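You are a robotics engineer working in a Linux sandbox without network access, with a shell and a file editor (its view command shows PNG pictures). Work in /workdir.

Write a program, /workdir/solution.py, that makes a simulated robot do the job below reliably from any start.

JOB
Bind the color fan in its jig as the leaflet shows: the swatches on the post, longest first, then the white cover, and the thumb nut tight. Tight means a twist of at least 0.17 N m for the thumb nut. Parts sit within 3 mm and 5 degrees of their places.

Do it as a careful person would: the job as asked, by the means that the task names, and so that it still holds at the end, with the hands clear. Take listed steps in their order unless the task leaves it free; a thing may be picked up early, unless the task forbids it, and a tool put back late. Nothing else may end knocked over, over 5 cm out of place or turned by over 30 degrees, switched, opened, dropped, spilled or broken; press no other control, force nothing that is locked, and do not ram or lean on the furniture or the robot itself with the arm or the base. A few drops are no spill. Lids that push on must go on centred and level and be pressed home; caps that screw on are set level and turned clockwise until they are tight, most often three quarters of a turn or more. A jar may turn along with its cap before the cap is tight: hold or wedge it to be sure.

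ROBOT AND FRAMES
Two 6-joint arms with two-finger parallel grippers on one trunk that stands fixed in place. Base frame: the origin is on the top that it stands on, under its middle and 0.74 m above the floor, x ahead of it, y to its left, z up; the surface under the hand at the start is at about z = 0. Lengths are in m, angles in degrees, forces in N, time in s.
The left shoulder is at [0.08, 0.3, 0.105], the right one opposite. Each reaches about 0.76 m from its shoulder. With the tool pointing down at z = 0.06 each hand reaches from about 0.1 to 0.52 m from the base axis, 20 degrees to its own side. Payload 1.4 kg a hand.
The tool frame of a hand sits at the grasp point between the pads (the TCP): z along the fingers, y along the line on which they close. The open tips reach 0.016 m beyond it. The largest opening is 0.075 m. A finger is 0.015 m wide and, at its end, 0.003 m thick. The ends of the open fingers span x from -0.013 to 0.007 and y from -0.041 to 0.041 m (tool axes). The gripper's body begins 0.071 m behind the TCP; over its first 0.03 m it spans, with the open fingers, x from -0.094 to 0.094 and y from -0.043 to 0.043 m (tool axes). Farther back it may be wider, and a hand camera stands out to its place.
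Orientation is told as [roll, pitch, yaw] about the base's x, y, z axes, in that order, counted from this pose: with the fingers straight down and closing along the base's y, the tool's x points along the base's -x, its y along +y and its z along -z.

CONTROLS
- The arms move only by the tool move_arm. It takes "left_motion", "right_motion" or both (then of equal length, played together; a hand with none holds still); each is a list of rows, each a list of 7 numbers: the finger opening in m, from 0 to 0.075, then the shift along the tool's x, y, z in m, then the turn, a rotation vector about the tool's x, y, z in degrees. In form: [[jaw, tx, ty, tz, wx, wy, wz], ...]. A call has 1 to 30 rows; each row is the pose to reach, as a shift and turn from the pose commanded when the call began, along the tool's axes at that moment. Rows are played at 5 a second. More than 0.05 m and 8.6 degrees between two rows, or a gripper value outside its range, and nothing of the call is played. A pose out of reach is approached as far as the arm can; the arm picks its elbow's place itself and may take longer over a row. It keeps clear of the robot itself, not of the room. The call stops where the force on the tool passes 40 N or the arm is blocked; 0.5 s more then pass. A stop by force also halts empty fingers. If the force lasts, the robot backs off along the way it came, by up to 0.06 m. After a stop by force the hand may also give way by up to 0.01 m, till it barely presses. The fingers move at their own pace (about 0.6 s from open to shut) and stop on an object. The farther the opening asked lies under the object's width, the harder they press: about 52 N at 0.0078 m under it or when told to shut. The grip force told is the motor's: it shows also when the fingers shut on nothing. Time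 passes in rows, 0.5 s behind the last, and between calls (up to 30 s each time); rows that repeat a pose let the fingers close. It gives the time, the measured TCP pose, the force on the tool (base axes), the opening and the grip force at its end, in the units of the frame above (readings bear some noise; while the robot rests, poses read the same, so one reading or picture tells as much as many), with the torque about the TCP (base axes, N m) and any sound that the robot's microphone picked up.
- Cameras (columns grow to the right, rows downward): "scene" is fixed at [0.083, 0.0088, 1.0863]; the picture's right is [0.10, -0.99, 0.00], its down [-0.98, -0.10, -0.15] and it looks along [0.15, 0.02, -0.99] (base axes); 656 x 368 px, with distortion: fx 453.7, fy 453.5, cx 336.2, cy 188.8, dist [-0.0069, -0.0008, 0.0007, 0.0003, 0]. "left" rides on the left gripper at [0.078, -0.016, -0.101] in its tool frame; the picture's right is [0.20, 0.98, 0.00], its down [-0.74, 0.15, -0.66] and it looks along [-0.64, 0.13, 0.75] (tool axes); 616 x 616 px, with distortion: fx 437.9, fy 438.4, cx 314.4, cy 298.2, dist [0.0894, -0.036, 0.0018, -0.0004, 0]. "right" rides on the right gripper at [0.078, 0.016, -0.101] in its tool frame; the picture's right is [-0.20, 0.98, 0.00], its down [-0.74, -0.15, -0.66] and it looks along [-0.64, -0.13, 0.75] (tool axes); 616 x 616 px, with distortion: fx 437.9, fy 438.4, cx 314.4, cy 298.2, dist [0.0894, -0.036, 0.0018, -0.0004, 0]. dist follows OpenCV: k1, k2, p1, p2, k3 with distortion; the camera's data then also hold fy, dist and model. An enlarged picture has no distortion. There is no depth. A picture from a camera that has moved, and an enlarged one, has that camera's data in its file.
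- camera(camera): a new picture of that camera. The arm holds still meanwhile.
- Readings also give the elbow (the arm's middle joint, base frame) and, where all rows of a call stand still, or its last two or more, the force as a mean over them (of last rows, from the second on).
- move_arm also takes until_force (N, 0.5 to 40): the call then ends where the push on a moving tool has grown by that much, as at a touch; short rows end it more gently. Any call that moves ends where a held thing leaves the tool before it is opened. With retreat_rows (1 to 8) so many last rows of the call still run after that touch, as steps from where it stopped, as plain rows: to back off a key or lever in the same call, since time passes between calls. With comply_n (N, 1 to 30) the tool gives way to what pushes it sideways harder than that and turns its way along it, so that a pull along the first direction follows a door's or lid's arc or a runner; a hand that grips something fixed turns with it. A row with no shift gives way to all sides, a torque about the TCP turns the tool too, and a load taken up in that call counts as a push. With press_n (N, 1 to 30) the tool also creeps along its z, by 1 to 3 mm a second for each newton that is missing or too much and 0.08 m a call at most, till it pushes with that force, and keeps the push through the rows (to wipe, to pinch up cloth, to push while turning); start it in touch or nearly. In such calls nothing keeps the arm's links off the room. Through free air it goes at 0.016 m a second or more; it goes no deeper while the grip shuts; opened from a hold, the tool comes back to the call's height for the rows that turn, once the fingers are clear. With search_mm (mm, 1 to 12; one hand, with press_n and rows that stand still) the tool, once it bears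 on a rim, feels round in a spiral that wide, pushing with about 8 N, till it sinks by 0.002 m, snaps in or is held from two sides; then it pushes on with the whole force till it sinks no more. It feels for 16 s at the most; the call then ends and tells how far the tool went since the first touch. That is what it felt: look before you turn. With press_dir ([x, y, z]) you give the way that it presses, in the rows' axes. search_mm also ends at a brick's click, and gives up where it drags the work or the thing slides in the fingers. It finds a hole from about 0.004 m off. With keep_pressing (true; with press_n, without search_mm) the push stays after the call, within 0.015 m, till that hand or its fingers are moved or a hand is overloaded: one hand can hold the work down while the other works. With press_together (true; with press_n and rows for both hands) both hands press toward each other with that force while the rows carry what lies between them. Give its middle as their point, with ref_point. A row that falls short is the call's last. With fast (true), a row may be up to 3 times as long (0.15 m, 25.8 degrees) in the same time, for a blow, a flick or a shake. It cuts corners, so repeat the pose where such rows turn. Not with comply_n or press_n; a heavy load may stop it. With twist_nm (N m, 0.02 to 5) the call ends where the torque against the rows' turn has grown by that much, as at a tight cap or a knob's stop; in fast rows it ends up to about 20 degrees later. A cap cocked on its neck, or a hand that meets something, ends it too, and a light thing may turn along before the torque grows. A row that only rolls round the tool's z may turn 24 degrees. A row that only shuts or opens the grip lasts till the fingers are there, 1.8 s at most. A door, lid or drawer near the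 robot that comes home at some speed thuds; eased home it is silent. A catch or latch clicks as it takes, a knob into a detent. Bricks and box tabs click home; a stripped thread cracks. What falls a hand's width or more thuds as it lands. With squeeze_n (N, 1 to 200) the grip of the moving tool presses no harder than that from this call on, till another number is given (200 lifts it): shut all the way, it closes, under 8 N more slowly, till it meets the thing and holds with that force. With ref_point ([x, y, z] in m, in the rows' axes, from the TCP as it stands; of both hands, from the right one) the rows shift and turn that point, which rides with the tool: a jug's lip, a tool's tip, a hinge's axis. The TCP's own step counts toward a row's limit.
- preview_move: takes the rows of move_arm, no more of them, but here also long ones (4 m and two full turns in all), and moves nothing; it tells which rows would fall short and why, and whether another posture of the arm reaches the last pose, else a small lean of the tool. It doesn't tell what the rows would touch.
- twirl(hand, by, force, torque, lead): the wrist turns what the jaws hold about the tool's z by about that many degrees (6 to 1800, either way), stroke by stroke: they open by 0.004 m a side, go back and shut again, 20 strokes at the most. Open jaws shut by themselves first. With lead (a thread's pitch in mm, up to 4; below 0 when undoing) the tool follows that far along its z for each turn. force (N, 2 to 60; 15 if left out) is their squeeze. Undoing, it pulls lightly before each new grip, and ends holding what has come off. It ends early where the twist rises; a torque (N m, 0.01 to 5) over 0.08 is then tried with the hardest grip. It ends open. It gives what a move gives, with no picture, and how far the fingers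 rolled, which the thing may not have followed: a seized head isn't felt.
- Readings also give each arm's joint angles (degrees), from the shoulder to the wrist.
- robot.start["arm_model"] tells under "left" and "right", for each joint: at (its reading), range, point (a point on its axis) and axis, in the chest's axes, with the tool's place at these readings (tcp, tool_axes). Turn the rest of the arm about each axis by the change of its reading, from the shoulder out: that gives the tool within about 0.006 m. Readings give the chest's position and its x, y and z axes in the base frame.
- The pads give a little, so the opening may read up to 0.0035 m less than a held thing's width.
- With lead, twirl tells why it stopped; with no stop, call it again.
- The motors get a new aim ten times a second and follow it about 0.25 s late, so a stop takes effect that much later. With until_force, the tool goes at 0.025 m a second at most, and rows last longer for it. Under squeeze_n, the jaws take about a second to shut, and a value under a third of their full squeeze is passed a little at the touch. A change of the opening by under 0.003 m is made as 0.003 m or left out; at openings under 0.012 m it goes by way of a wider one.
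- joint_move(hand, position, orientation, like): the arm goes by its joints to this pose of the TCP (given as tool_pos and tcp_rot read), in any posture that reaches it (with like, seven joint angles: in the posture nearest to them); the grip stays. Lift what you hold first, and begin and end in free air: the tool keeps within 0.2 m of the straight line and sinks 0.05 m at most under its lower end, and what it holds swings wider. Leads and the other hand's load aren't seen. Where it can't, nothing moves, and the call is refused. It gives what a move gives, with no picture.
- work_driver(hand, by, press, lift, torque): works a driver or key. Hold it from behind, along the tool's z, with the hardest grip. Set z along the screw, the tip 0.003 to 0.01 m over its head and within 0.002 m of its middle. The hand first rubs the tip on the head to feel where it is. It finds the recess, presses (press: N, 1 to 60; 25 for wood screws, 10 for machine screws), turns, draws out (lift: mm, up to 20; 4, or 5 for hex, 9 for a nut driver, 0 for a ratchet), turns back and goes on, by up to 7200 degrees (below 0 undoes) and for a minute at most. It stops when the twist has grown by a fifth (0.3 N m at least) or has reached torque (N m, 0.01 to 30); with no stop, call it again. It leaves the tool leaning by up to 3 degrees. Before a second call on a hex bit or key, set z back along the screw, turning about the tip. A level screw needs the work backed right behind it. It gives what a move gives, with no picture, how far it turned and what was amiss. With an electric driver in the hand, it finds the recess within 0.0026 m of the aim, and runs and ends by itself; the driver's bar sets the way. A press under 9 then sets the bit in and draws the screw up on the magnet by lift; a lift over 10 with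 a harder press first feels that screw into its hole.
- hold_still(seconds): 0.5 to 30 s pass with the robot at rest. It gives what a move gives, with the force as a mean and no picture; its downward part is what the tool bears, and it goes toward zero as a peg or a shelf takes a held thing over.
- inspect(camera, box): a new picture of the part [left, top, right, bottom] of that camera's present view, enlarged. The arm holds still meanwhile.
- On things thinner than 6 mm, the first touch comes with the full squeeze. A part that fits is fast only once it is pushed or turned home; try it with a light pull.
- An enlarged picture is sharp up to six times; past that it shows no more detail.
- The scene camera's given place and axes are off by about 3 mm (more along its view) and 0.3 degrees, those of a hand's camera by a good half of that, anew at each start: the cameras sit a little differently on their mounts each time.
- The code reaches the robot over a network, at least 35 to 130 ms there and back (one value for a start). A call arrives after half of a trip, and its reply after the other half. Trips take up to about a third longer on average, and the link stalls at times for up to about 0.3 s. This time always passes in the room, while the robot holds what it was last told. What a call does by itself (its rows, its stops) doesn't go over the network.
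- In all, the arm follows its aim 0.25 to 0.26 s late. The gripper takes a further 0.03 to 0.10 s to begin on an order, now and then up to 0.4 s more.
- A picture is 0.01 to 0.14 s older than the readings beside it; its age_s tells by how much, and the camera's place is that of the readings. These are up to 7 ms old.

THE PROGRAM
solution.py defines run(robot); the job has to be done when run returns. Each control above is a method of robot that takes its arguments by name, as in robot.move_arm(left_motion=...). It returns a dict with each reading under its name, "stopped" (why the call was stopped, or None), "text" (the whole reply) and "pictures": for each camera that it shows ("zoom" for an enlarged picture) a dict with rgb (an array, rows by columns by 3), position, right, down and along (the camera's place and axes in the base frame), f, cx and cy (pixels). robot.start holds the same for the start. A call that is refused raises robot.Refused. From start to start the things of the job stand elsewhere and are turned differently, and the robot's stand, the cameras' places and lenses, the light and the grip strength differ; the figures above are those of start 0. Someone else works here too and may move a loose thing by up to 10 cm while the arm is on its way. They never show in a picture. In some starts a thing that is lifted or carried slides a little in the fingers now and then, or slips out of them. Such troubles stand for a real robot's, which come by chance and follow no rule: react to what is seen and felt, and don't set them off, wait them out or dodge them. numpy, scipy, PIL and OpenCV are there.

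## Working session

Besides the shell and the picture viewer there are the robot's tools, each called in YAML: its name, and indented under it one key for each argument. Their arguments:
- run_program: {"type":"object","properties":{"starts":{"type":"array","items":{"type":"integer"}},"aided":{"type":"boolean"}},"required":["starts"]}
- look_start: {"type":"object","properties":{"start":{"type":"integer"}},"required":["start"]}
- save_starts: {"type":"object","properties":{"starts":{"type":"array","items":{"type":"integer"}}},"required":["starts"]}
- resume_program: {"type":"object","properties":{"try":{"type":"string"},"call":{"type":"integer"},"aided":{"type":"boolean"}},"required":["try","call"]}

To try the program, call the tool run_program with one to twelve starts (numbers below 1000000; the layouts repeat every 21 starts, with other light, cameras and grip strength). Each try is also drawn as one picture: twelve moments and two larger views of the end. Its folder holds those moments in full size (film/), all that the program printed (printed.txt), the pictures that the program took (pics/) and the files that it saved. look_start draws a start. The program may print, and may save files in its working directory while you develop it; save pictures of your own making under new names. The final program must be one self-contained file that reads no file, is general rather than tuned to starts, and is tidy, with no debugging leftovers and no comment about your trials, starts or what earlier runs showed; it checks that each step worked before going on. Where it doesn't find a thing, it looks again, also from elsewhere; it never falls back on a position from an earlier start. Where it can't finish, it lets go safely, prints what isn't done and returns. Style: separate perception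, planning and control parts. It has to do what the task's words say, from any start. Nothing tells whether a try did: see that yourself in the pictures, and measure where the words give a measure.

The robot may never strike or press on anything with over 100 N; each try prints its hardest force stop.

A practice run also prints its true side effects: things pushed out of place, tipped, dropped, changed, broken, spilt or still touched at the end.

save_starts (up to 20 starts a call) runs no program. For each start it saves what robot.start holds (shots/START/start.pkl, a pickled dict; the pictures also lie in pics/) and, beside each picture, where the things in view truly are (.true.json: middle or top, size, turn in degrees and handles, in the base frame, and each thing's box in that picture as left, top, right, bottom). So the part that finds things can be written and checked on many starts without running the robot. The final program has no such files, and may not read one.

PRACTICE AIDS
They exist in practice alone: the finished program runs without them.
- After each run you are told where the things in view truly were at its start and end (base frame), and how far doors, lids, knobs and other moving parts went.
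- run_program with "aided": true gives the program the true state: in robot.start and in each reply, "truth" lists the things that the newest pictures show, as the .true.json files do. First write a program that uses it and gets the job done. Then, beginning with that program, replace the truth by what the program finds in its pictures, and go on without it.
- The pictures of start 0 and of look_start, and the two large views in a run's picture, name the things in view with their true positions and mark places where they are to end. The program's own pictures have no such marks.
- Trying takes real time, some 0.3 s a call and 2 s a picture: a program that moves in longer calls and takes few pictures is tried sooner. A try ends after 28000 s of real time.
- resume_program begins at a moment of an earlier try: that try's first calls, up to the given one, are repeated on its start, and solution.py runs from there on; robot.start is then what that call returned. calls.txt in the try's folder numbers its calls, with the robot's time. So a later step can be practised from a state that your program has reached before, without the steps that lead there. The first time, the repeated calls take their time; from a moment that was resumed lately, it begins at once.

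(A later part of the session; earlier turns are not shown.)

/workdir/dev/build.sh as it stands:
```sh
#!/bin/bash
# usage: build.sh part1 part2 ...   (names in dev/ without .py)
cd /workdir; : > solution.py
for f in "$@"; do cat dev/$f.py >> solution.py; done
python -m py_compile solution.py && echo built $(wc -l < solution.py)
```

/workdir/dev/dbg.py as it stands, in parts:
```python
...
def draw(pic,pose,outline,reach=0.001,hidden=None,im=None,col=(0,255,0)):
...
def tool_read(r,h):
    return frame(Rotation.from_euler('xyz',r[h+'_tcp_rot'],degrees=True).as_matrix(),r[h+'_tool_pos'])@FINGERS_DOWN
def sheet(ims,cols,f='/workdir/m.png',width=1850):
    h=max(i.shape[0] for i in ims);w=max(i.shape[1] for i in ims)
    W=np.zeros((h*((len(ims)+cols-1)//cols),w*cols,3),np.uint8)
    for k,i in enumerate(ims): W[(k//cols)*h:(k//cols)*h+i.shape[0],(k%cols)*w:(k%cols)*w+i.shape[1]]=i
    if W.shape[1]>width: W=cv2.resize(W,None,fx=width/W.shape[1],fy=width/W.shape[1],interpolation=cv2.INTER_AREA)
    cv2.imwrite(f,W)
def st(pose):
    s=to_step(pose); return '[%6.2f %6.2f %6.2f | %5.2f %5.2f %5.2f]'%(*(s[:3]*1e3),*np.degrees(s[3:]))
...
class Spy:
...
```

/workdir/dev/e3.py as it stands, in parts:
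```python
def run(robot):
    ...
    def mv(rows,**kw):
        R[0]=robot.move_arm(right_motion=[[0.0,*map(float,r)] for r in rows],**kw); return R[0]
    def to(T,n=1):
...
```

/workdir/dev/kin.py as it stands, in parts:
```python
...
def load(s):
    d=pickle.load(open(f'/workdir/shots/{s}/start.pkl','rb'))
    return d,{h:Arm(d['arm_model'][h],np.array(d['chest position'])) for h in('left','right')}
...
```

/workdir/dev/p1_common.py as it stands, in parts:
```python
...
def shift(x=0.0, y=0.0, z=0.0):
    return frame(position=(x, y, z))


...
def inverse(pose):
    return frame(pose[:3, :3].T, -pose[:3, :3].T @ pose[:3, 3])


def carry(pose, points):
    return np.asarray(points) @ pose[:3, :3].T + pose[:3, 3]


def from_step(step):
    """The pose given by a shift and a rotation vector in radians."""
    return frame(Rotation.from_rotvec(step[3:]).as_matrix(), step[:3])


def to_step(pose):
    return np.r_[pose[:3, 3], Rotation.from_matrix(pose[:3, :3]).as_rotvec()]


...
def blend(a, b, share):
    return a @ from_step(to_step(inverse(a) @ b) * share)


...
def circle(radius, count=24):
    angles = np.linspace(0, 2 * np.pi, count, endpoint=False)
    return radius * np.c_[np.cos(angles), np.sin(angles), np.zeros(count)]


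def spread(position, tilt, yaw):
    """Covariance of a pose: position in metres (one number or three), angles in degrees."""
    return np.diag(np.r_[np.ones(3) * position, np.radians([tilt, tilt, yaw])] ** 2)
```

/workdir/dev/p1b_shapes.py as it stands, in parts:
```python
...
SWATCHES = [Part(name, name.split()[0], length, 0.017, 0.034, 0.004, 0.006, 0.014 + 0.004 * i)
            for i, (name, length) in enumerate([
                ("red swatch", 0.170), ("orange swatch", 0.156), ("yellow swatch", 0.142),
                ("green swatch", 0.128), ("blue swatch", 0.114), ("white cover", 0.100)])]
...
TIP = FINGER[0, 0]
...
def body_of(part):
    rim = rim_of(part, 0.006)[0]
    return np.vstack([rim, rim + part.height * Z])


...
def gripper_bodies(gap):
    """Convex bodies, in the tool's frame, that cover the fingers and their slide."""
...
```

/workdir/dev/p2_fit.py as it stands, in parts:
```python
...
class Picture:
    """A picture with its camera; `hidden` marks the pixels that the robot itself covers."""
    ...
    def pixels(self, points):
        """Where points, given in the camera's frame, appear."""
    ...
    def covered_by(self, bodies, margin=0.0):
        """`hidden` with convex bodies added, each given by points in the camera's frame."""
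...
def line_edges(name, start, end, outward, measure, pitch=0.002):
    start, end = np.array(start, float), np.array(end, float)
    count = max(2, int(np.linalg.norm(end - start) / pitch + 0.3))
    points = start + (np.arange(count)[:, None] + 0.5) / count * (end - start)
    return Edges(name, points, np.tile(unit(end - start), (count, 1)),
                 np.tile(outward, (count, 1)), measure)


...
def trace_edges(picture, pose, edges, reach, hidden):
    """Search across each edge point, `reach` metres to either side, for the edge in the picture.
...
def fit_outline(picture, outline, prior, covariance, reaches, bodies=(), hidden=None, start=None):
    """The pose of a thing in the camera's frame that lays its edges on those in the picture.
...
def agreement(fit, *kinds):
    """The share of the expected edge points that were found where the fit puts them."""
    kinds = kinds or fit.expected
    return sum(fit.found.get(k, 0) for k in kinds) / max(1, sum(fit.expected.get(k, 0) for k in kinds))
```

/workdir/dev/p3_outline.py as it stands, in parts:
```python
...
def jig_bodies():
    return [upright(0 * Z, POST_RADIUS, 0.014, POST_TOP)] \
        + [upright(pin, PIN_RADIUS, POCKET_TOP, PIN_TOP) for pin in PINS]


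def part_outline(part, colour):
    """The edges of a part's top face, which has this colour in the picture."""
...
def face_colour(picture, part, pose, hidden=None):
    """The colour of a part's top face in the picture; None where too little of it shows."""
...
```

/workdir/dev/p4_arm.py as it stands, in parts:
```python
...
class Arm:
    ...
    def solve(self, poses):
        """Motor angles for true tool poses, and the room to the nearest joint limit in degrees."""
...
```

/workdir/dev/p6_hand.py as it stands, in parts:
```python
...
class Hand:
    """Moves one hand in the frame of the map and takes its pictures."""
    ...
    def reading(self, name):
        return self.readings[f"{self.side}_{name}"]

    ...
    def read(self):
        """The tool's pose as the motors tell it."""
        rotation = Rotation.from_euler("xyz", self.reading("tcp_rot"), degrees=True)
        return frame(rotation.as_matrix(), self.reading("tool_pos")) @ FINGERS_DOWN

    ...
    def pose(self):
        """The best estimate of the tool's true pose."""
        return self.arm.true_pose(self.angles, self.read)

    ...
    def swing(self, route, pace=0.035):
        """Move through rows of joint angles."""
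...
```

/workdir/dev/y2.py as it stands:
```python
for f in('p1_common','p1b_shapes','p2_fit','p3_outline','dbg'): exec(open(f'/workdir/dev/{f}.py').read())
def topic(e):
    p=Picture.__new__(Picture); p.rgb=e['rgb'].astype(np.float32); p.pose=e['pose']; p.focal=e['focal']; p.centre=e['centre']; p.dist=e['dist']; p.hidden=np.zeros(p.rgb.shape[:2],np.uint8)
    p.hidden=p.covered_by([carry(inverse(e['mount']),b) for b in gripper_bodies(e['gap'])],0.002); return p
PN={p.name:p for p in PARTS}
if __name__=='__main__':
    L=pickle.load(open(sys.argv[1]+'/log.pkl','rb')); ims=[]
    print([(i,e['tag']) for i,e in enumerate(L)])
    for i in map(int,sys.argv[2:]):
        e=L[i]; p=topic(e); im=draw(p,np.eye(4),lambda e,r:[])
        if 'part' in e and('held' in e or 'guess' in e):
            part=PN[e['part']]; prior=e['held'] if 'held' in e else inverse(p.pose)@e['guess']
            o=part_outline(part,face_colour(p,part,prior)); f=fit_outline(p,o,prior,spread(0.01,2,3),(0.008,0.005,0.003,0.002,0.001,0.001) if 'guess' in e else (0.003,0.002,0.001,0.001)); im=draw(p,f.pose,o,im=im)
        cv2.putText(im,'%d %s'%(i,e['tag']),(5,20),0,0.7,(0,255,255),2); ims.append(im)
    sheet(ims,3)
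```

resume_program:
  try: "010_start0"
  call: 70
  aided: true

```text
start 0: the program ran to its end; ended at 90 s after 6 calls; force stops 0; side effects: cf red is still touched; picture: runs/011_start0/film.png
truly, at the start (base frame, m): red swatch middle [0.441, -0.379, 0.014], turned -95.0 degrees; orange swatch middle [0.342, 0.127, 0.014], turned -81.0 degrees; yellow swatch middle [0.207, 0.106, 0.014], turned -81.0 degrees; green swatch middle [0.509, -0.385, 0.014], turned -95.0 degrees; blue swatch middle [0.274, 0.116, 0.014], turned -81.0 degrees; fan front cover middle [0.374, -0.373, 0.014], turned -95.0 degrees; thumb nut middle [0.456, -0.057, 0.008], turned 171.0 degrees; drying rest middle [0.441, -0.379, 0.006], turned -95.0 degrees; fan back cover middle [0.318, -0.1, 0.028], turned -90.0 degrees; drying rest middle [0.274, 0.116, 0.006], turned -81.0 degrees; fan leaflet middle [0.602, -0.032, 0.133], turned -93.0 degrees
truly, at the end (base frame, m): red swatch middle [0.318, -0.094, 0.038], turned -90.0 degrees; orange swatch middle [0.342, 0.127, 0.014], turned -81.0 degrees; yellow swatch middle [0.207, 0.106, 0.014], turned -81.0 degrees; green swatch middle [0.509, -0.385, 0.014], turned -95.0 degrees; blue swatch middle [0.274, 0.116, 0.014], turned -81.0 degrees; fan front cover middle [0.374, -0.373, 0.014], turned -95.0 degrees; thumb nut middle [0.456, -0.057, 0.008], turned 171.0 degrees; fan back cover middle [0.318, -0.1, 0.028], turned -90.0 degrees; drying rest middle [0.274, 0.116, 0.006], turned -81.0 degrees; fan leaflet middle [0.602, -0.032, 0.133], turned -93.0 degrees; drying rest middle [0.441, -0.379, 0.006], turned -95.0 degrees
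```

```bash
cd /workdir && d=$(ls -d runs/* | tail -1); cat $d/log.txt | cut -c1-250; grep search $d/calls.log | sed 's/.*\] 3[0-9]\.[0-9]//' | cut -c1-330
```

```text
start 0 0 4 2 [0. 0. 0.]
   [ 0.4939  0.1464 28.7546] 19.5 [-0.5, -1.4, 6.2] None
 up [ 2.3359  0.5445 11.5424]
 up [ 2.131   0.8125 10.3566]
 51.8  the right tool went since the first touch: [-0.0001, -0.0001, -0.0002]
```

```bash
cd /workdir; cat runs/011_start0/calls.log | cut -c1-260 | sed 's/move_arm//; s/, / /g'; ls runs/011_start0/pics runs/011_start0/film; python - <<'E'
import cv2,glob,numpy as np
f=sorted(glob.glob('/workdir/runs/011_start0/pics/*right.png'))[-1]
a=cv2.imread(f); fs=sorted(glob.glob('/workdir/runs/011_start0/film/*.png')); b=cv2.imread(fs[-3]); print(b.shape)
b=cv2.resize(b,None,fx=616/b.shape[0],fy=616/b.shape[0]); cv2.imwrite('/workdir/m.png',np.hstack([a,b]))
E
```

```text
1 65.5  r 1x jaw 0 [0.0 0.0 0.0] [0.0 0.0 0.0]  -> [320.0 -47.6 59.6] [3.3 -0.2 90.2] F [0.2 0.8 -0.3] T [0.0 0.02 0.01] q [47.7 30.2 81.2 70.7 87.4 -42.5] 32.9 52.3  
2 66.3  r 1x jaw 0 [0.0 0.0 0.0] [0.0 0.0 0.0]  -> [320.0 -47.6 59.6] [3.3 -0.2 90.2] F [-0.2 -0.8 0.5] T [-0.03 -0.02 -0.01] q [47.7 30.2 81.2 70.7 87.4 -42.5] 32.9 52.1  
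3 85.8  r 2x jaw 0 [0.0 0.0 0.0] [0.0 0.0 0.0] {'press_n': 4 'search_mm': 2} -> [318.2 -48.0 30.9] [2.0 -0.9 90.0] F [-0.5 -1.4 6.2] T [0.1 0.07 0.0] q [48.0 29.8 88.3 62.6 87.9 -42.0] 32.9 51.8  the right tool went since the first to
4 camera {'camera': 'right'}
5 88.5  r 10x jaw 0 [-0.9 -0.9 -32.7] [-1.3 0.7 -0.2]  -> [318.8 -49.9 48.1] [4.3 0.6 90.4] F [-6.2 -4.7 -3.0] T [0.02 -0.08 -0.09] q [47.5 31.3 82.3 69.8 87.2 -42.9] 32.9 51.9  
6 90.1  r 5x jaw 0 [0.0 0.0 0.0] [0.0 0.0 0.0]  -> [318.6 -49.7 49.3] [4.5 0.7 90.4] F [-2.5 -2.3 0.5] T [0.04 -0.05 0.01] q [47.6 31.4 82.0 70.2 87.2 -42.9] 32.9 52.3  
runs/011_start0/film:
00_0s.png
01_7s.png
02_14s.png
03_25s.png
04_30s.png
05_35s.png
06_41s.png
07_46s.png
08_52s.png
09_62s.png
10_86s.png
11_90s.png

runs/011_start0/pics:
087_right.json
087_right.png
(400, 640, 3)
```

View /workdir/m.png

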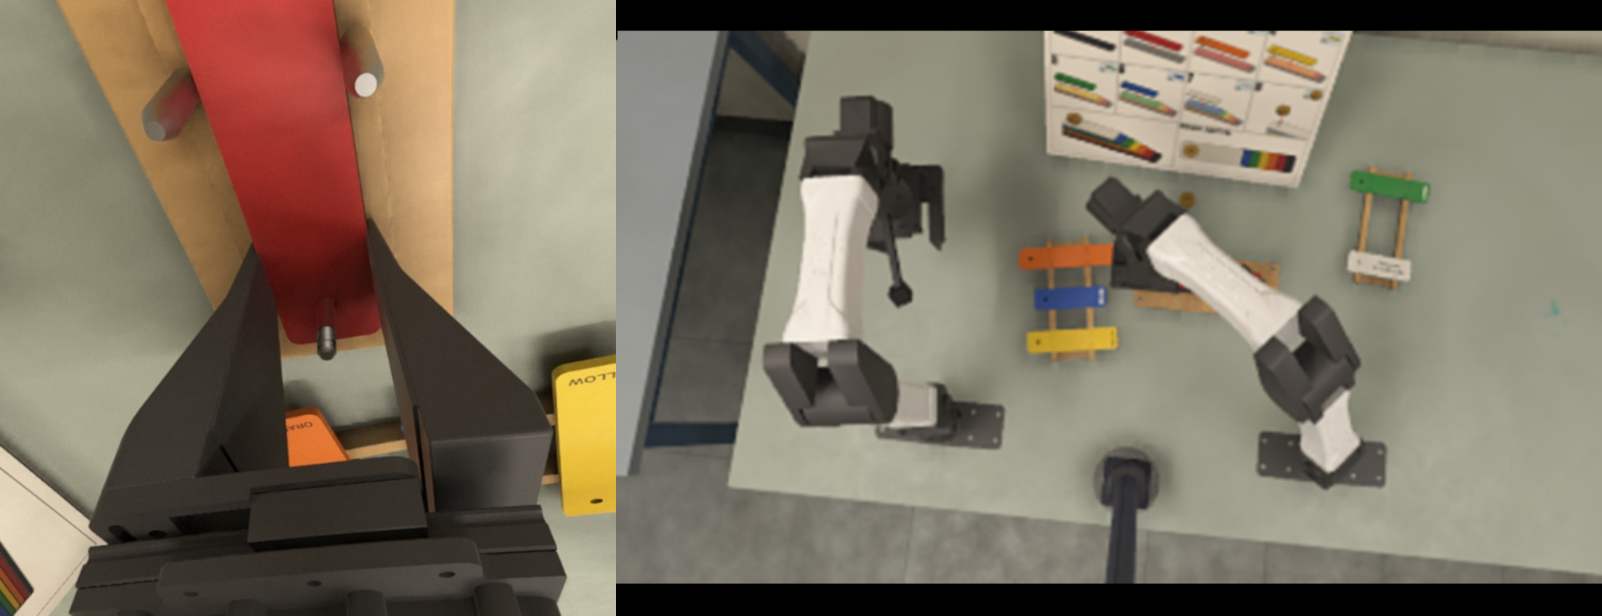

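```bash
cd /workdir && python - <<'E'
exec(open('/workdir/dev/y2.py').read().split('if __name')[0])
import json
L=pickle.load(open('runs/010_start0/log.pkl','rb')); e=dict(L[15]); 
e['rgb']=cv2.imread('runs/011_start0/pics/087_right.png')[...,::-1]
p=topic(e); part=SWATCHES[0]
o=part_outline(part,face_colour(p,part,e['held'])); f=fit_outline(p,o,e['held'],spread(0.003,2,3),(0.003,0.002,0.001,0.001))
hid=p.covered_by([carry(f.pose,body_of(part))],0.001)
fj=fit_outline(p,jig_outline,f.pose@shift(z=-0.018),spread(0.01,2,2),(0.005,0.003,0.002,0.001,0.001),jig_bodies(),hid)
print(st(inverse(fj.pose)@f.pose),agreement(fj)); T=inverse(fj.pose)@inverse(e['mount']); print('tip',carry(T,[[0,0,TIP]]))
for i in range(8,16):
    e=L[i]; print(i,carry(inverse(e['jig'])@e['pose']@inverse(e['mount']),[[0,0,TIP]]))
E
sed -n '33,40p' runs/010_start0/calls.log | cut -c1-200 | sed 's/move_arm//; s/, / /g'
```

```text
[  1.32  -0.70  21.31 |  1.48  0.63 -0.02] 0.9868421052631579
tip [[0.0207 0.0005 0.0179]]
8 [[0.0199 0.0003 0.0677]]
9 [[0.0203 0.0002 0.0525]]
10 [[0.0204 0.0008 0.048 ]]
11 [[0.0213 0.0007 0.0458]]
12 [[0.0193 0.0009 0.0451]]
13 [[0.02   0.0012 0.0379]]
14 [[ 0.0196 -0.0001  0.0337]]
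15 [[0.0198 0.0001 0.0333]]
33 36.5  r 3x jaw 0 [0.0 0.0 0.0] [0.0 0.0 0.0]  -> [445.9 -329.7 21.9] [2.1 0.1 85.0] F [-0.9 -0.1 1.0] T [0.01 -0.05 0.0] q [2.0 31.1 88.6 62.5 89.9 -83.0] 32.9 52.3  
34 camera {'camera': 'right'}
35 38.4  r 6x jaw 0 [0.1 1.7 -54.9] [-0.0 0.0 0.0]  -> [446.0 -329.4 72.7] [2.3 0.1 85.0] F [-1.3 -1.1 -0.8] T [-0.01 -0.03 0.06] q [2.0 29.1 79.8 73.4 89.9 -82.9] 32.9 52.0  
36 camera {'camera': 'right'}
37 41.1  r 10x jaw 0 [-268.5 150.6 1.3] [-0.8 0.4 -4.9]  -> [319.2 -48.9 81.7] [2.5 -0.3 90.0] F [-4.4 -6.0 -2.1] T [-0.03 0.04 0.12] q [47.8 28.7 78.4 74.4 87.9 -42.2] 32.9 5
38 camera {'camera': 'right'}
39 42.6  r 4x jaw 0 [-0.4 -0.8 15.1] [-0.5 0.2 -0.1]  -> [320.0 -48.7 68.4] [2.8 0.0 89.9] F [-0.6 0.4 1.2] T [-0.03 0.05 -0.02] q [47.8 29.6 80.1 72.1 87.9 -42.2] 32.9 51.6  
40 43.4  r 1x jaw 0 [-0.3 0.5 1.8] [-0.2 -0.0 -0.3]  -> [318.5 -48.4 67.1] [3.2 -0.1 90.4] F [-2.1 -3.1 -0.2] T [-0.01 -0.02 -0.01] q [47.9 29.6 80.4 72.1 87.6 -42.6] 32.9 51.
```

```bash
cd /workdir && cat > dev/y3.py <<'E'
for f in('p1_common','p1b_shapes','p2_fit','p3_outline','dbg'): exec(open(f'/workdir/dev/{f}.py').read())
def log(s): return pickle.load(open(f'/workdir/runs/00{6+s//10}_start{s}/log.pkl','rb'))
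V=[]
for s in range(20):
    for e in log(s):
        if e['tag'].endswith('tips'):
            h=e['tag'][:-4]; p=Picture(e['pic']); V.append((s,h,p,inverse(tool_read(e['read'],h))@p.pose,e['read'][h+'_finger_gap']))
if __name__=='__main__':
    ims=[]
    for s,h,p,m,gap in [v for v in V if v[1]=='right'][:6:2]+[v for v in V if v[1]=='left'][:1]:
        print(s,h,st(m),gap,p.focal)
        for side in(-1,1):
            c=p.pixels(carry(inverse(m),[[0.0,side*(gap/2+0.002),0.008]]))[0]; k=4
            M=np.array([[k,0,200-k*c[0]],[0,k,230-k*c[1]]]); im=cv2.warpAffine(p.rgb[...,::-1],M,(440,480),flags=cv2.INTER_CUBIC).clip(0,255); im=(255*(im/255)**0.6).astype(np.uint8)
            for b in gripper_bodies(gap)[1:]:
                for q in p.pixels(carry(inverse(m),b)): cv2.circle(im,tuple(int(x) for x in M@[*q,1]),3,(0,0,255),-1)
            ims.append(im)
    sheet(ims,4)
E
python dev/y3.py
```

```text
0 right [ 77.41  17.07 -99.92 | -29.41 -36.22 96.86] 0.0751 [827.1 827.1]
1 right [ 77.08  15.04 -100.17 | -29.42 -36.20 96.73] 0.0751 [827.1 827.1]
2 right [ 77.23  16.37 -100.26 | -29.45 -36.22 96.82] 0.0749 [827.1 827.1]
0 left [ 78.18 -16.54 -100.91 | -34.50 -28.02 74.70] 0.0751 [827.1 827.1]
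```

View /workdir/m.png

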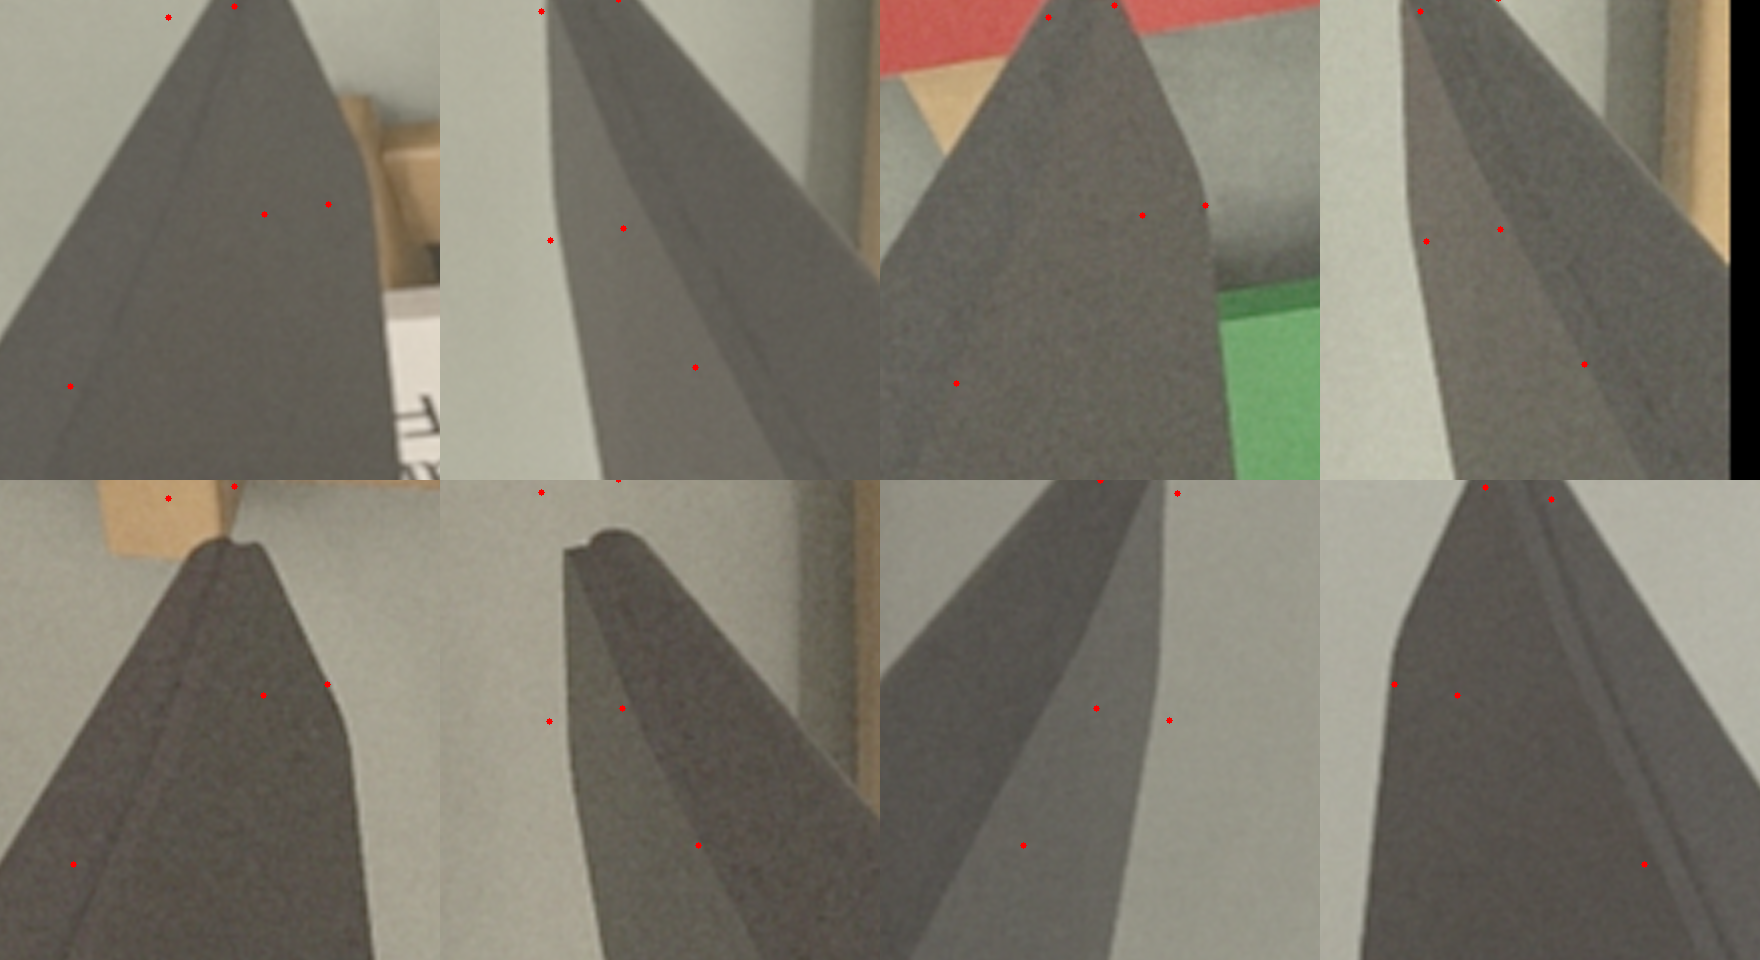

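```bash
cd /workdir && cat > dev/y4.py <<'E'
exec(open('/workdir/dev/y3.py').read().split('if __name')[0])
P0=dict(ta=3.0,tb=6.0,zb=15.5,xk=-5.5,xc=-20.0,tin=0.0)
def darkness(c): return -np.log(c.mean(-1)+5)/0.5
def tips(gap,P):
    d={k:v/1000 for k,v in P.items()}; out=[]
    for s in(-1,1):
        pt=lambda x,t,z: np.array([x,s*(gap/2+t),z])
        out+=[line_edges('outer',pt(0.0055,d['ta'],0.014),pt(0.0062,d['tb'],0.002),s*Y,darkness,0.001),
              line_edges('end',pt(0.004,d['tin'],d['zb']),pt(-0.004,d['tin'],d['zb']),-s*Y,darkness,0.001),
              line_edges('slope',pt(d['xk']-0.001,d['tin'],0.0145),pt(d['xc'],d['tin'],0.0),-s*Y,darkness,0.0015)]
    out=[e._replace(points=np.linspace(e.points[0],e.points[-1],10),along=np.tile(e.along[0],(10,1)),outward=np.tile(e.outward[0],(10,1))) for e in out]
    return out
P=dict(P0); free=list(P); poses=[inverse(v[3]) for v in V]; cov=spread(0.0015,0.03,0.03)
for it in range(8):
    H=np.zeros((len(free),)*2);g=np.zeros(len(free)); rs=[]
    for k,(s,h,p,m,gap) in enumerate(V):
        f=fit_outline(p,lambda e,r:tips(gap,P),inverse(m),cov,(0.004,0.002,0.001,0.0005) if it<3 else (0.001,0.0005),start=poses[k]); poses[k]=pose=f.pose
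        tr=[(i,trace_edges(p,pose,e,0.0007,p.hidden)) for i,e in enumerate(tips(gap,P))]; tr=[(i,t) for i,t in tr if t is not None and len(t[0])==10]
        def res(pose,P):
            E=tips(gap,P); return np.concatenate([(((p.pixels(carry(pose,E[i].points))-t[1])*t[2]).sum(1))[t[3]] for i,t in tr])
        r=res(pose,P); rs+=list(r); w=1/(1+(r/1.0)**2)**2
        A=np.array([res(pose@from_step(s*1e-5),P)-r for s in np.eye(6)]).T/1e-5
        B=np.array([res(pose,{**P,k:P[k]+0.01})-r for k in free]).T/0.01
        bel=np.linalg.inv(cov); Ai=np.linalg.inv(A.T@(A*w[:,None])+bel); AB=A.T@(B*w[:,None]); Ar=A.T@(w*r)+bel@to_step(m@pose)
        H+=B.T@(B*w[:,None])-AB.T@Ai@AB; g+=B.T@(w*r)-AB.T@Ai@Ar
    pw=np.array([1e4 if k=='tin' else 0.3 for k in free]); dx=-np.linalg.solve(H+np.diag(pw),g+pw*np.array([P[k]-P0[k] for k in free]))
    for k,d in zip(free,dx): P[k]+=d
    print({k:round(float(v),2) for k,v in P.items()},np.std(rs).round(2),np.median(np.abs(rs)).round(2))
E=np.array([(v[3]@q)[:3,3]*1e3 for v,q in zip(V,poses)]); M=np.array([v[3][:3,3]*1e3*[1,1 if v[1]=='right' else -1,1] for v in V]); TM=np.array([inverse(q)[:3,3]*1e3*[1,1 if v[1]=='right' else -1,1] for v,q in zip(V,poses)])
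print('err',E.mean(0),E.std(0),'given',M.mean(0),M.std(0),'fitted',TM.mean(0),TM.std(0)); print('repeat',(E.reshape(20,2,2,3)[:,0]-E.reshape(20,2,2,3)[:,1]).reshape(-1,3).std(0)); print(E[:8])
sheet([draw(V[k][2],poses[k],lambda e,r:tips(V[k][4],P))[120:400] for k in(0,1,5,9)],2)
E
python dev/y4.py
```

```text
{'ta': 3.15, 'tb': 4.99, 'zb': 15.95, 'xk': -5.69, 'xc': -19.74, 'tin': 0.0} 1.24 0.44
{'ta': 3.21, 'tb': 4.86, 'zb': 15.94, 'xk': -5.61, 'xc': -19.5, 'tin': 0.0} 0.43 0.19
{'ta': 3.22, 'tb': 4.83, 'zb': 15.95, 'xk': -5.62, 'xc': -19.48, 'tin': 0.0} 0.32 0.15
{'ta': 3.23, 'tb': 4.81, 'zb': 15.95, 'xk': -5.63, 'xc': -19.48, 'tin': 0.0} 0.31 0.15
{'ta': 3.23, 'tb': 4.81, 'zb': 15.95, 'xk': -5.63, 'xc': -19.48, 'tin': 0.0} 0.3 0.15
{'ta': 3.23, 'tb': 4.8, 'zb': 15.95, 'xk': -5.63, 'xc': -19.48, 'tin': 0.0} 0.3 0.15
{'ta': 3.23, 'tb': 4.8, 'zb': 15.95, 'xk': -5.63, 'xc': -19.48, 'tin': 0.0} 0.31 0.15
{'ta': 3.24, 'tb': 4.8, 'zb': 15.95, 'xk': -5.63, 'xc': -19.48, 'tin': 0.0} 0.3 0.15
err [0.2757 0.2508 0.0157] [1.254  1.2286 1.7481] given [  77.7119   16.1422 -100.4508] [0.4719 0.4857 0.3365] fitted [  77.4365   15.7495 -100.4665] [1.2765 1.0098 1.6627]
repeat [0.6179 0.6609 0.2895]
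[[ 1.6433 -0.6115  0.7439]
 [-1.1873  0.8539  3.6202]
 [ 2.1083  0.4478  0.93  ]
 [-0.4792  0.3363  3.2519]
 [ 1.2566  2.8393  0.8024]
 [-0.0072 -0.3769  1.8791]
 [ 0.4183  2.5137  0.9693]
 [-0.1821  1.2845  1.7304]]
```

View /workdir/m.png

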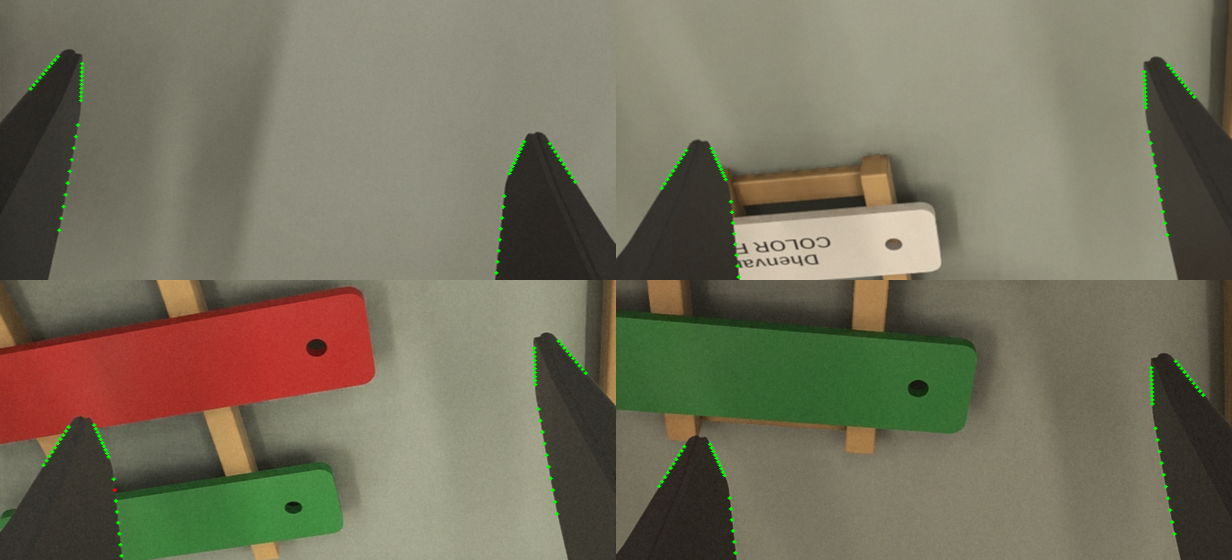

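```bash
cd /workdir
cat > dev/e3.py <<'E'
def run(robot):
    robot=Spy(robot); R=[robot.start]; sys.stdout=open('log.txt','w',buffering=1)
    T0=tool_read(R[0],'right')
    def mv(rows,**kw):
        R[0]=robot.move_arm(right_motion=[[0.0,*map(float,r)] for r in rows],**kw); return R[0]
    def to(T,n=1):
        s=to_step(inverse(tool_read(R[0],'right'))@T); s[3:]=np.degrees(s[3:]); mv([s*(i+1)/n for i in range(n)])
    z=lambda: ((inverse(T0)@tool_read(R[0],'right'))[:3,3]*1e3).round(1)
    for dx,dy,pn,sm in((0,0,4,2),(1.5,0,4,2),(0,-2,4,3),(-2,1,2,3),(0,0,2,1),(1,1,6,2),(3,0,4,4),(-3,0,4,4),(0,2.5,4,4),(-2,-2,3,4)):
        for k in range(3): to(T0@shift(dx/1e3,dy/1e3,-0.001))
        print('start',dx,dy,pn,sm,z())
        for k in range(3):
            t=R[0]['clock']; r=mv([[0]*6]*2,press_n=pn,search_mm=sm); print('  ',z(),'%.1f'%(r['clock']-t),r['right_force'],r['stopped'],[l for l in r['text'].split('\n') if 'touch' in l or 'search' in l])
            if z()[2]>27: break
        robot.camera(camera='right')
        for k in range(5):
            to(T0@shift(z=-0.006),8); print(' up',z(),R[0]['right_force'])
            if z()[2]<-2: break
        else: break
E
dev/build.sh p1_common p1b_shapes p2_fit p3_outline p4_arm p6_hand dbg e3
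```

```text
built 662
```

resume_program:
  try: "010_start0"
  call: 70
  aided: true

```text
start 0: the program ran to its end; ended at 488 s after 86 calls; force stops 0; side effects: cf red is still touched; picture: runs/012_start0/film.png
truly, at the start (base frame, m): red swatch middle [0.441, -0.379, 0.014], turned -95.0 degrees; orange swatch middle [0.342, 0.127, 0.014], turned -81.0 degrees; yellow swatch middle [0.207, 0.106, 0.014], turned -81.0 degrees; green swatch middle [0.509, -0.385, 0.014], turned -95.0 degrees; blue swatch middle [0.274, 0.116, 0.014], turned -81.0 degrees; fan front cover middle [0.374, -0.373, 0.014], turned -95.0 degrees; thumb nut middle [0.456, -0.057, 0.008], turned 171.0 degrees; drying rest middle [0.441, -0.379, 0.006], turned -95.0 degrees; fan back cover middle [0.318, -0.1, 0.028], turned -90.0 degrees; drying rest middle [0.274, 0.116, 0.006], turned -81.0 degrees; fan leaflet middle [0.602, -0.032, 0.133], turned -93.0 degrees
truly, at the end (base frame, m): red swatch middle [0.32, -0.092, 0.051], turned -90.0 degrees; orange swatch middle [0.342, 0.127, 0.014], turned -81.0 degrees; yellow swatch middle [0.207, 0.106, 0.014], turned -81.0 degrees; green swatch middle [0.509, -0.385, 0.014], turned -95.0 degrees; blue swatch middle [0.274, 0.116, 0.014], turned -81.0 degrees; fan front cover middle [0.374, -0.373, 0.014], turned -95.0 degrees; thumb nut middle [0.456, -0.057, 0.008], turned 171.0 degrees; fan back cover middle [0.318, -0.1, 0.028], turned -90.0 degrees; drying rest middle [0.274, 0.116, 0.006], turned -81.0 degrees; fan leaflet middle [0.602, -0.032, 0.133], turned -93.0 degrees; drying rest middle [0.441, -0.379, 0.006], turned -95.0 degrees
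```

```bash
cd /workdir && d=$(ls -d runs/* | tail -1); cat $d/log.txt | cut -c1-250
```

```text
start 0 0 4 2 [-0.2 -0.1 -1.1]
   [ 0.8  1.2 10.8] 3.5 [-0.3, 0.2, -0.1] stopped in row 2 (right hand): it sank and bears again, or is held from two sides; the commanded pose is now the measured one ['the right tool went since the first touch: [-0.0017, -0.0014, -0.0093]']
   [-1.6 -0.  28.6] 18.3 [0.9, 0.2, 7.1] None ['the right tool went since the first touch: [0.0, 0.0, -0.0003]']
 up [ 0.2 -0.5  9.8] [-1.0, -3.2, -0.5]
 up [-1.6 -1.  -5.3] [5.4, 4.7, 1.1]
start 1.5 0 4 2 [ 1.  -0.4 -1.3]
   [ 1.  -0.2 27.2] 4.5 [-0.1, -0.3, 0.9] stopped in row 2 (right hand): it sank and bears again, or is held from two sides; the commanded pose is now the measured one ['the right tool went since the first touch: [-0.0012, -0.0007, -0.025]']
 up [-0.8  0.4 -3.2] [-5.3, -6.0, -2.8]
start 0 -2 4 3 [ 0.7 -1.8  0.4]
   [-1.3 -2.3  1.9] 17.4 [-4.6, -5.0, 5.9] None ['the right tool went since the first touch: [0.0001, 0.0001, 0.0002]']
   [-0.5 -3.6  2.1] 16.8 [-3.4, 1.0, 8.3] None ['the right tool went since the first touch: [0.0002, 0.0001, -0.0002]']
   [-1.  -3.7  1.9] 16.7 [-0.5, -0.6, 7.5] None ['the right tool went since the first touch: [0.0004, 0.0002, 0.0003]']
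 up [-1.2 -2.5  1.8] [-2.6, -1.3, 2.7]
 up [0.  0.6 2.9] [-4.3, -5.5, -0.8]
 up [ 0.8  0.  -1.8] [-4.6, -3.3, -2.3]
 up [-0.8  0.2 -6.7] [-0.5, -0.7, -0.9]
start -2 1 2 3 [-1.9  1.3 -0.6]
   [-2.6 -0.   1.9] 17.3 [-1.3, -1.9, 4.5] None ['the right tool went since the first touch: [0.0002, 0.0001, 0.0]']
   [-2.9  0.9  2.3] 16.8 [-4.5, -5.2, 2.5] None ['the right tool went since the first touch: [-0.0001, -0.0001, -0.0002]']
   [-1.6 -1.4  1.7] 17.0 [4.6, 4.5, 7.5] None ['the right tool went since the first touch: [0.0006, -0.0002, 0.0001]']
 up [-0.8 -1.5  1.6] [-1.9, -0.3, 1.0]
 up [ 0.9 -0.7 -0.9] [-1.3, -1.1, -0.1]
 up [ 0.3 -1.4 -5.3] [-0.7, -0.4, -0.6]
start 0 0 2 1 [-0.9  0.3 -1.5]
   [-0.5 -0.5 28.4] 19.8 [-1.7, -3.0, 5.0] None ['the right tool went since the first touch: [-0.0001, 0.0001, -0.0001]']
 up [-0.8  0.6  6.6] [1.7, 0.8, -0.9]
 up [-1.2 -1.6 -3.3] [-1.0, -0.8, -0.6]
start 1 1 6 2 [1.4 2.1 0. ]
   [ 1.   0.1 27. ] 9.0 [-0.3, -1.0, -0.2] stopped in row 2 (right hand): it sank and bears again, or is held from two sides; the commanded pose is now the measured one ['the right tool went since the first touch: [0.0002, 0.0002, -0.0155]']
   [-0.1  0.2 28.4] 17.1 [-0.7, -0.4, 8.3] None ['the right tool went since the first touch: [0.0, 0.0001, 0.0003]']
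 up [ 0.5  0.4 11.8] [-5.3, -5.9, -1.3]
 up [-1.4  0.4 -4. ] [5.8, 6.5, 0.9]
start 3 0 4 4 [ 3.2 -0.2 -0.4]
   [ 2.2 -0.9  2.8] 17.3 [2.0, 1.1, 6.6] None ['the right tool went since the first touch: [0.0008, 0.0, -0.0005]']
   [ 2.3 -1.   2.9] 17.0 [-5.2, -6.2, 5.0] None ['the right tool went since the first touch: [0.0002, -0.0003, 0.0001]']
   [ 2.3 -1.5  2.9] 16.8 [2.0, 0.3, 7.7] None ['the right tool went since the first touch: [0.0006, -0.0001, -0.0001]']
 up [ 2.3 -0.7  1.9] [-2.4, -3.2, 1.4]
 up [ 0.  -0.7  1.3] [-2.3, -2.0, 0.3]
 up [ 0.2  0.5 -2.9] [0.9, 1.0, -1.7]
start -3 0 4 4 [-3.9  0.5 -2.3]
   [-4.  -0.2  2.7] 17.4 [-1.6, -2.0, 4.7] None ['the right tool went since the first touch: [-0.0001, -0.0003, -0.0002]']
   [-3.  -1.   2.7] 16.8 [-2.0, -1.8, 7.2] None ['the right tool went since the first touch: [-0.0002, -0.0003, -0.0001]']
   [-4.   0.8  2.9] 16.7 [-2.4, -2.5, 5.9] None ['the right tool went since the first touch: [-0.0001, -0.0004, 0.0001]']
 up [-2.5 -0.7  1.6] [-1.4, -0.5, 2.8]
 up [0.8 2.7 1.4] [-0.3, 0.6, -1.0]
 up [ 1.   1.6 -3.1] [-2.4, -3.5, -2.5]
start 0 2.5 4 4 [ 1.5  2.3 -0.6]
   [ 0.1  0.8 28.2] 19.5 [3.6, 3.1, 6.1] None ['the right tool went since the first touch: [0.0003, -0.0004, -0.0004]']
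 up [ 0.9  1.4 11.2] [-2.8, -2.3, -2.2]
 up [ 0.3  1.3 -5.9] [0.8, 1.1, 0.1]
start -2 -2 3 4 [-1.9 -2.1 -2.1]
   [-2.4 -2.3  2.1] 17.3 [-5.3, -5.7, 1.9] None ['the right tool went since the first touch: [0.0, -0.0008, -0.0004]']
   [-2.  -2.4  1.8] 17.1 [-4.5, -4.6, 3.4] None ['the right tool went since the first touch: [0.0, -0.0007, 0.0003]']
   [-0.8 -3.6  2.1] 16.8 [3.5, 3.2, 6.6] None ['the right tool went since the first touch: [0.0004, 0.0, -0.0005]']
 up [2.3 0.7 4.8] [-0.9, -2.3, 0.3]
 up [ 0.4 -0.3 -2.6] [3.2, 3.5, 0.7]
```

```bash
cd /workdir && cat > dev/e4.py <<'E'
def run(robot):
    robot=Spy(robot); S=robot.start; RD={k:v for k,v in S.items() if k!='pictures'}; h=Hand(robot,'right',RD); rng=np.random.default_rng(0)
    sys.stdout=open('log.txt','w',buffering=1)
    cmd=[h.read]; D=[]
    play=h.play
    def spy(steps,**o):
        r=play(steps,**o); cmd[0]=cmd[0]@steps[-1]; D.append((tag[0],cmd[0],h.read,h.angles,len(steps),h.reading('force'))); return r
    tag=['go']; h.play=spy
    h.swing([np.radians([47.6,29,75,77,87.5,-42])]); T0=cmd[0]
    def to(T,n=1,hold=0): 
        s=inverse(cmd[0])@T; h.play([blend(np.eye(4),s,(i+1)/n) for i in range(n)]+[s]*hold)
    # repeatability of an approach from above
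    for name,up,n,hold in(('a10/1',0.01,1,0),('a10/4',0.01,4,0),('a10/10',0.01,10,0),('a10/4h',0.01,4,6),('a4/4',0.004,4,0)):
        for k in range(8):
            tag[0]='up'; to(T0@shift(z=-up)@shift(*rng.normal(0,0.001,3)),2); tag[0]=name; to(T0,n,hold)
    for size in(0.0002,0.0005,0.001):
        tag[0]='s%g'%size
        for k in range(20): to(cmd[0]@shift(*rng.normal(0,size,3)))
    tag[0]='creep'
    for k in range(25): to(cmd[0]@shift(z=0.0004))
    tag[0]='creepx'
    for k in range(20): to(cmd[0]@shift(x=0.0003))
    pickle.dump(D,open('log.pkl','wb'))
E
dev/build.sh p1_common p1b_shapes p2_fit p3_outline p4_arm p6_hand dbg e4
```

```text
built 666
```

run_program:
  starts: [0]
  aided: true

```text
start 0: the program ran to its end; ended at 192 s after 186 calls; force stops 0; side effects: none; picture: runs/013_start0/film.png
truly, at the start (base frame, m): red swatch middle [0.441, -0.379, 0.014], turned -95.0 degrees; orange swatch middle [0.342, 0.127, 0.014], turned -81.0 degrees; yellow swatch middle [0.207, 0.106, 0.014], turned -81.0 degrees; green swatch middle [0.509, -0.385, 0.014], turned -95.0 degrees; blue swatch middle [0.274, 0.116, 0.014], turned -81.0 degrees; fan front cover middle [0.374, -0.373, 0.014], turned -95.0 degrees; thumb nut middle [0.456, -0.057, 0.008], turned 171.0 degrees; drying rest middle [0.441, -0.379, 0.006], turned -95.0 degrees; fan back cover middle [0.318, -0.1, 0.028], turned -90.0 degrees; drying rest middle [0.274, 0.116, 0.006], turned -81.0 degrees; fan leaflet middle [0.602, -0.032, 0.133], turned -93.0 degrees
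truly, at the end (base frame, m): red swatch middle [0.441, -0.379, 0.014], turned -95.0 degrees; orange swatch middle [0.342, 0.127, 0.014], turned -81.0 degrees; yellow swatch middle [0.207, 0.106, 0.014], turned -81.0 degrees; green swatch middle [0.509, -0.385, 0.014], turned -95.0 degrees; blue swatch middle [0.274, 0.116, 0.014], turned -81.0 degrees; fan front cover middle [0.374, -0.373, 0.014], turned -95.0 degrees; thumb nut middle [0.456, -0.057, 0.008], turned 171.0 degrees; fan back cover middle [0.318, -0.1, 0.028], turned -90.0 degrees; drying rest middle [0.274, 0.116, 0.006], turned -81.0 degrees; fan leaflet middle [0.602, -0.032, 0.133], turned -93.0 degrees; drying rest middle [0.441, -0.379, 0.006], turned -95.0 degrees
```

```bash
cd /workdir && cat > dev/y5.py <<'E'
for f in('p1_common','dbg'): exec(open(f'/workdir/dev/{f}.py').read())
import glob
D=pickle.load(open(sorted(glob.glob('/workdir/runs/*'))[-1]+'/log.pkl','rb'))
np.set_printoptions(precision=2)
tags=list(dict.fromkeys(d[0] for d in D))
for t in tags:
    I=[i for i,d in enumerate(D) if d[0]==t and i]
    if not I: continue
    lag=np.array([to_step(inverse(D[i][1])@D[i][2]) for i in I])*np.r_[[1e3]*3,[57.3]*3]
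    print(t,'read-cmd mean',lag.mean(0),'std',lag.std(0))
    if t[0] in'sc':
        c=np.array([to_step(inverse(D[i-1][1])@D[i][1])[:3] for i in I])*1e3; r=np.array([to_step(inverse(D[i-1][2])@D[i][2])[:3] for i in I])*1e3
        print('   cmd std',c.std(0),'resp std',r.std(0),'miss std',(r-c).std(0))
        if t[0]=='c' or t=='s0.0002':
            for k in range(3): print('   ','xyz'[k],' '.join('%5.1f'%v for v in lag[:,k]))
E
python dev/y5.py
```

```text
up read-cmd mean [ 0.15  0.51  0.68 -0.1   0.06  0.02] std [0.5  0.5  1.31 0.15 0.17 0.07]
a10/1 read-cmd mean [ 0.04  0.29 -0.1  -0.11  0.07  0.09] std [0.31 0.6  1.06 0.1  0.1  0.08]
a10/4 read-cmd mean [ 0.04  0.39 -0.67 -0.1   0.06 -0.03] std [0.38 0.26 0.21 0.04 0.04 0.06]
a10/10 read-cmd mean [ 0.01  0.53 -0.62 -0.11  0.05 -0.01] std [0.29 0.34 0.91 0.09 0.1  0.05]
a10/4h read-cmd mean [ 0.3   0.39  0.11 -0.16  0.13 -0.01] std [0.39 0.29 0.63 0.08 0.08 0.05]
a4/4 read-cmd mean [-0.17  0.46 -0.4  -0.14  0.08  0.01] std [0.27 0.23 0.37 0.05 0.05 0.05]
s0.0002 read-cmd mean [ 0.52  0.32  0.38 -0.17  0.09 -0.07] std [0.37 0.23 0.48 0.05 0.07 0.05]
   cmd std [0.21 0.16 0.2 ] resp std [0.17 0.32 0.35] miss std [0.2  0.32 0.38]
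    x  -0.4  -0.0   0.3   0.5   0.4   0.2   0.7   0.8   0.9   0.9   0.9   1.0   1.0   0.8   0.6   0.7   0.4   0.4   0.3   0.2
    y   0.3   0.3   0.3   0.5   0.2  -0.1  -0.3   0.9   0.4   0.4   0.4   0.4   0.4   0.4   0.5   0.4   0.2   0.0   0.2   0.4
    z  -0.1   0.2   0.3   0.2   0.2   0.0  -0.1   0.8   1.1   0.8   1.0   1.2   1.4   0.3  -0.1   0.2  -0.1  -0.1   0.1   0.2
s0.0005 read-cmd mean [-0.25  0.65 -0.09 -0.05 -0.02  0.  ] std [0.64 0.32 0.74 0.08 0.07 0.05]
   cmd std [0.55 0.62 0.48] resp std [0.42 0.51 0.67] miss std [0.55 0.34 0.55]
s0.001 read-cmd mean [ 0.56  0.85  0.84 -0.14  0.09  0.03] std [0.67 0.47 0.93 0.12 0.13 0.05]
   cmd std [1.03 1.17 0.88] resp std [0.78 0.99 1.05] miss std [0.76 0.53 0.86]
creep read-cmd mean [ 0.55  0.55 -1.99  0.11 -0.16  0.04] std [0.21 0.26 0.39 0.04 0.04 0.05]
   cmd std [0. 0. 0.] resp std [0.23 0.34 0.49] miss std [0.23 0.34 0.49]
    x   0.9   0.9   0.5   1.1   0.4   0.8   0.9   0.8   0.4   0.4   0.4   0.4   0.5   0.5   0.4   0.4   0.4   0.4   0.4   0.6   0.5   0.5   0.4   0.4   0.6
    y   0.9   0.9   1.0  -0.1   0.6   0.6   0.6   0.6   0.7   0.4   0.4   0.5   0.4   0.5   0.4   0.4   0.3   0.3   0.3   1.0   0.7   0.7   0.3   0.3   1.0
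    z  -1.2  -1.6  -2.0  -1.8  -2.0  -1.9  -2.4  -2.2  -2.1  -2.3  -2.7  -2.2  -1.9  -2.3  -1.8  -2.2  -1.8  -2.2  -2.6  -1.5  -1.7  -2.1  -1.9  -2.3  -1.0
creepx read-cmd mean [-0.18  1.1   0.95 -0.19  0.13  0.05] std [0.43 0.24 1.1  0.11 0.11 0.04]
   cmd std [0. 0. 0.] resp std [0.38 0.27 0.57] miss std [0.38 0.27 0.57]
    x   0.5   0.2  -0.1   0.5   0.2  -0.1  -0.4   0.3  -0.1   0.1  -0.3  -0.4  -0.7  -1.0  -0.9   0.1  -0.2  -0.3  -0.6  -0.9
    y   0.9   0.9   1.0   0.9   1.0   1.0   1.0   1.1   1.2   0.6   0.8   1.3   1.3   1.3   1.5   0.8   1.0   1.4   1.4   1.4
    z  -1.0  -0.9  -0.9  -0.2  -0.1  -0.1  -0.1   2.0   1.9   1.9   2.1   1.3   1.3   1.3   1.8   2.2   2.3   1.4   1.4   1.4
```

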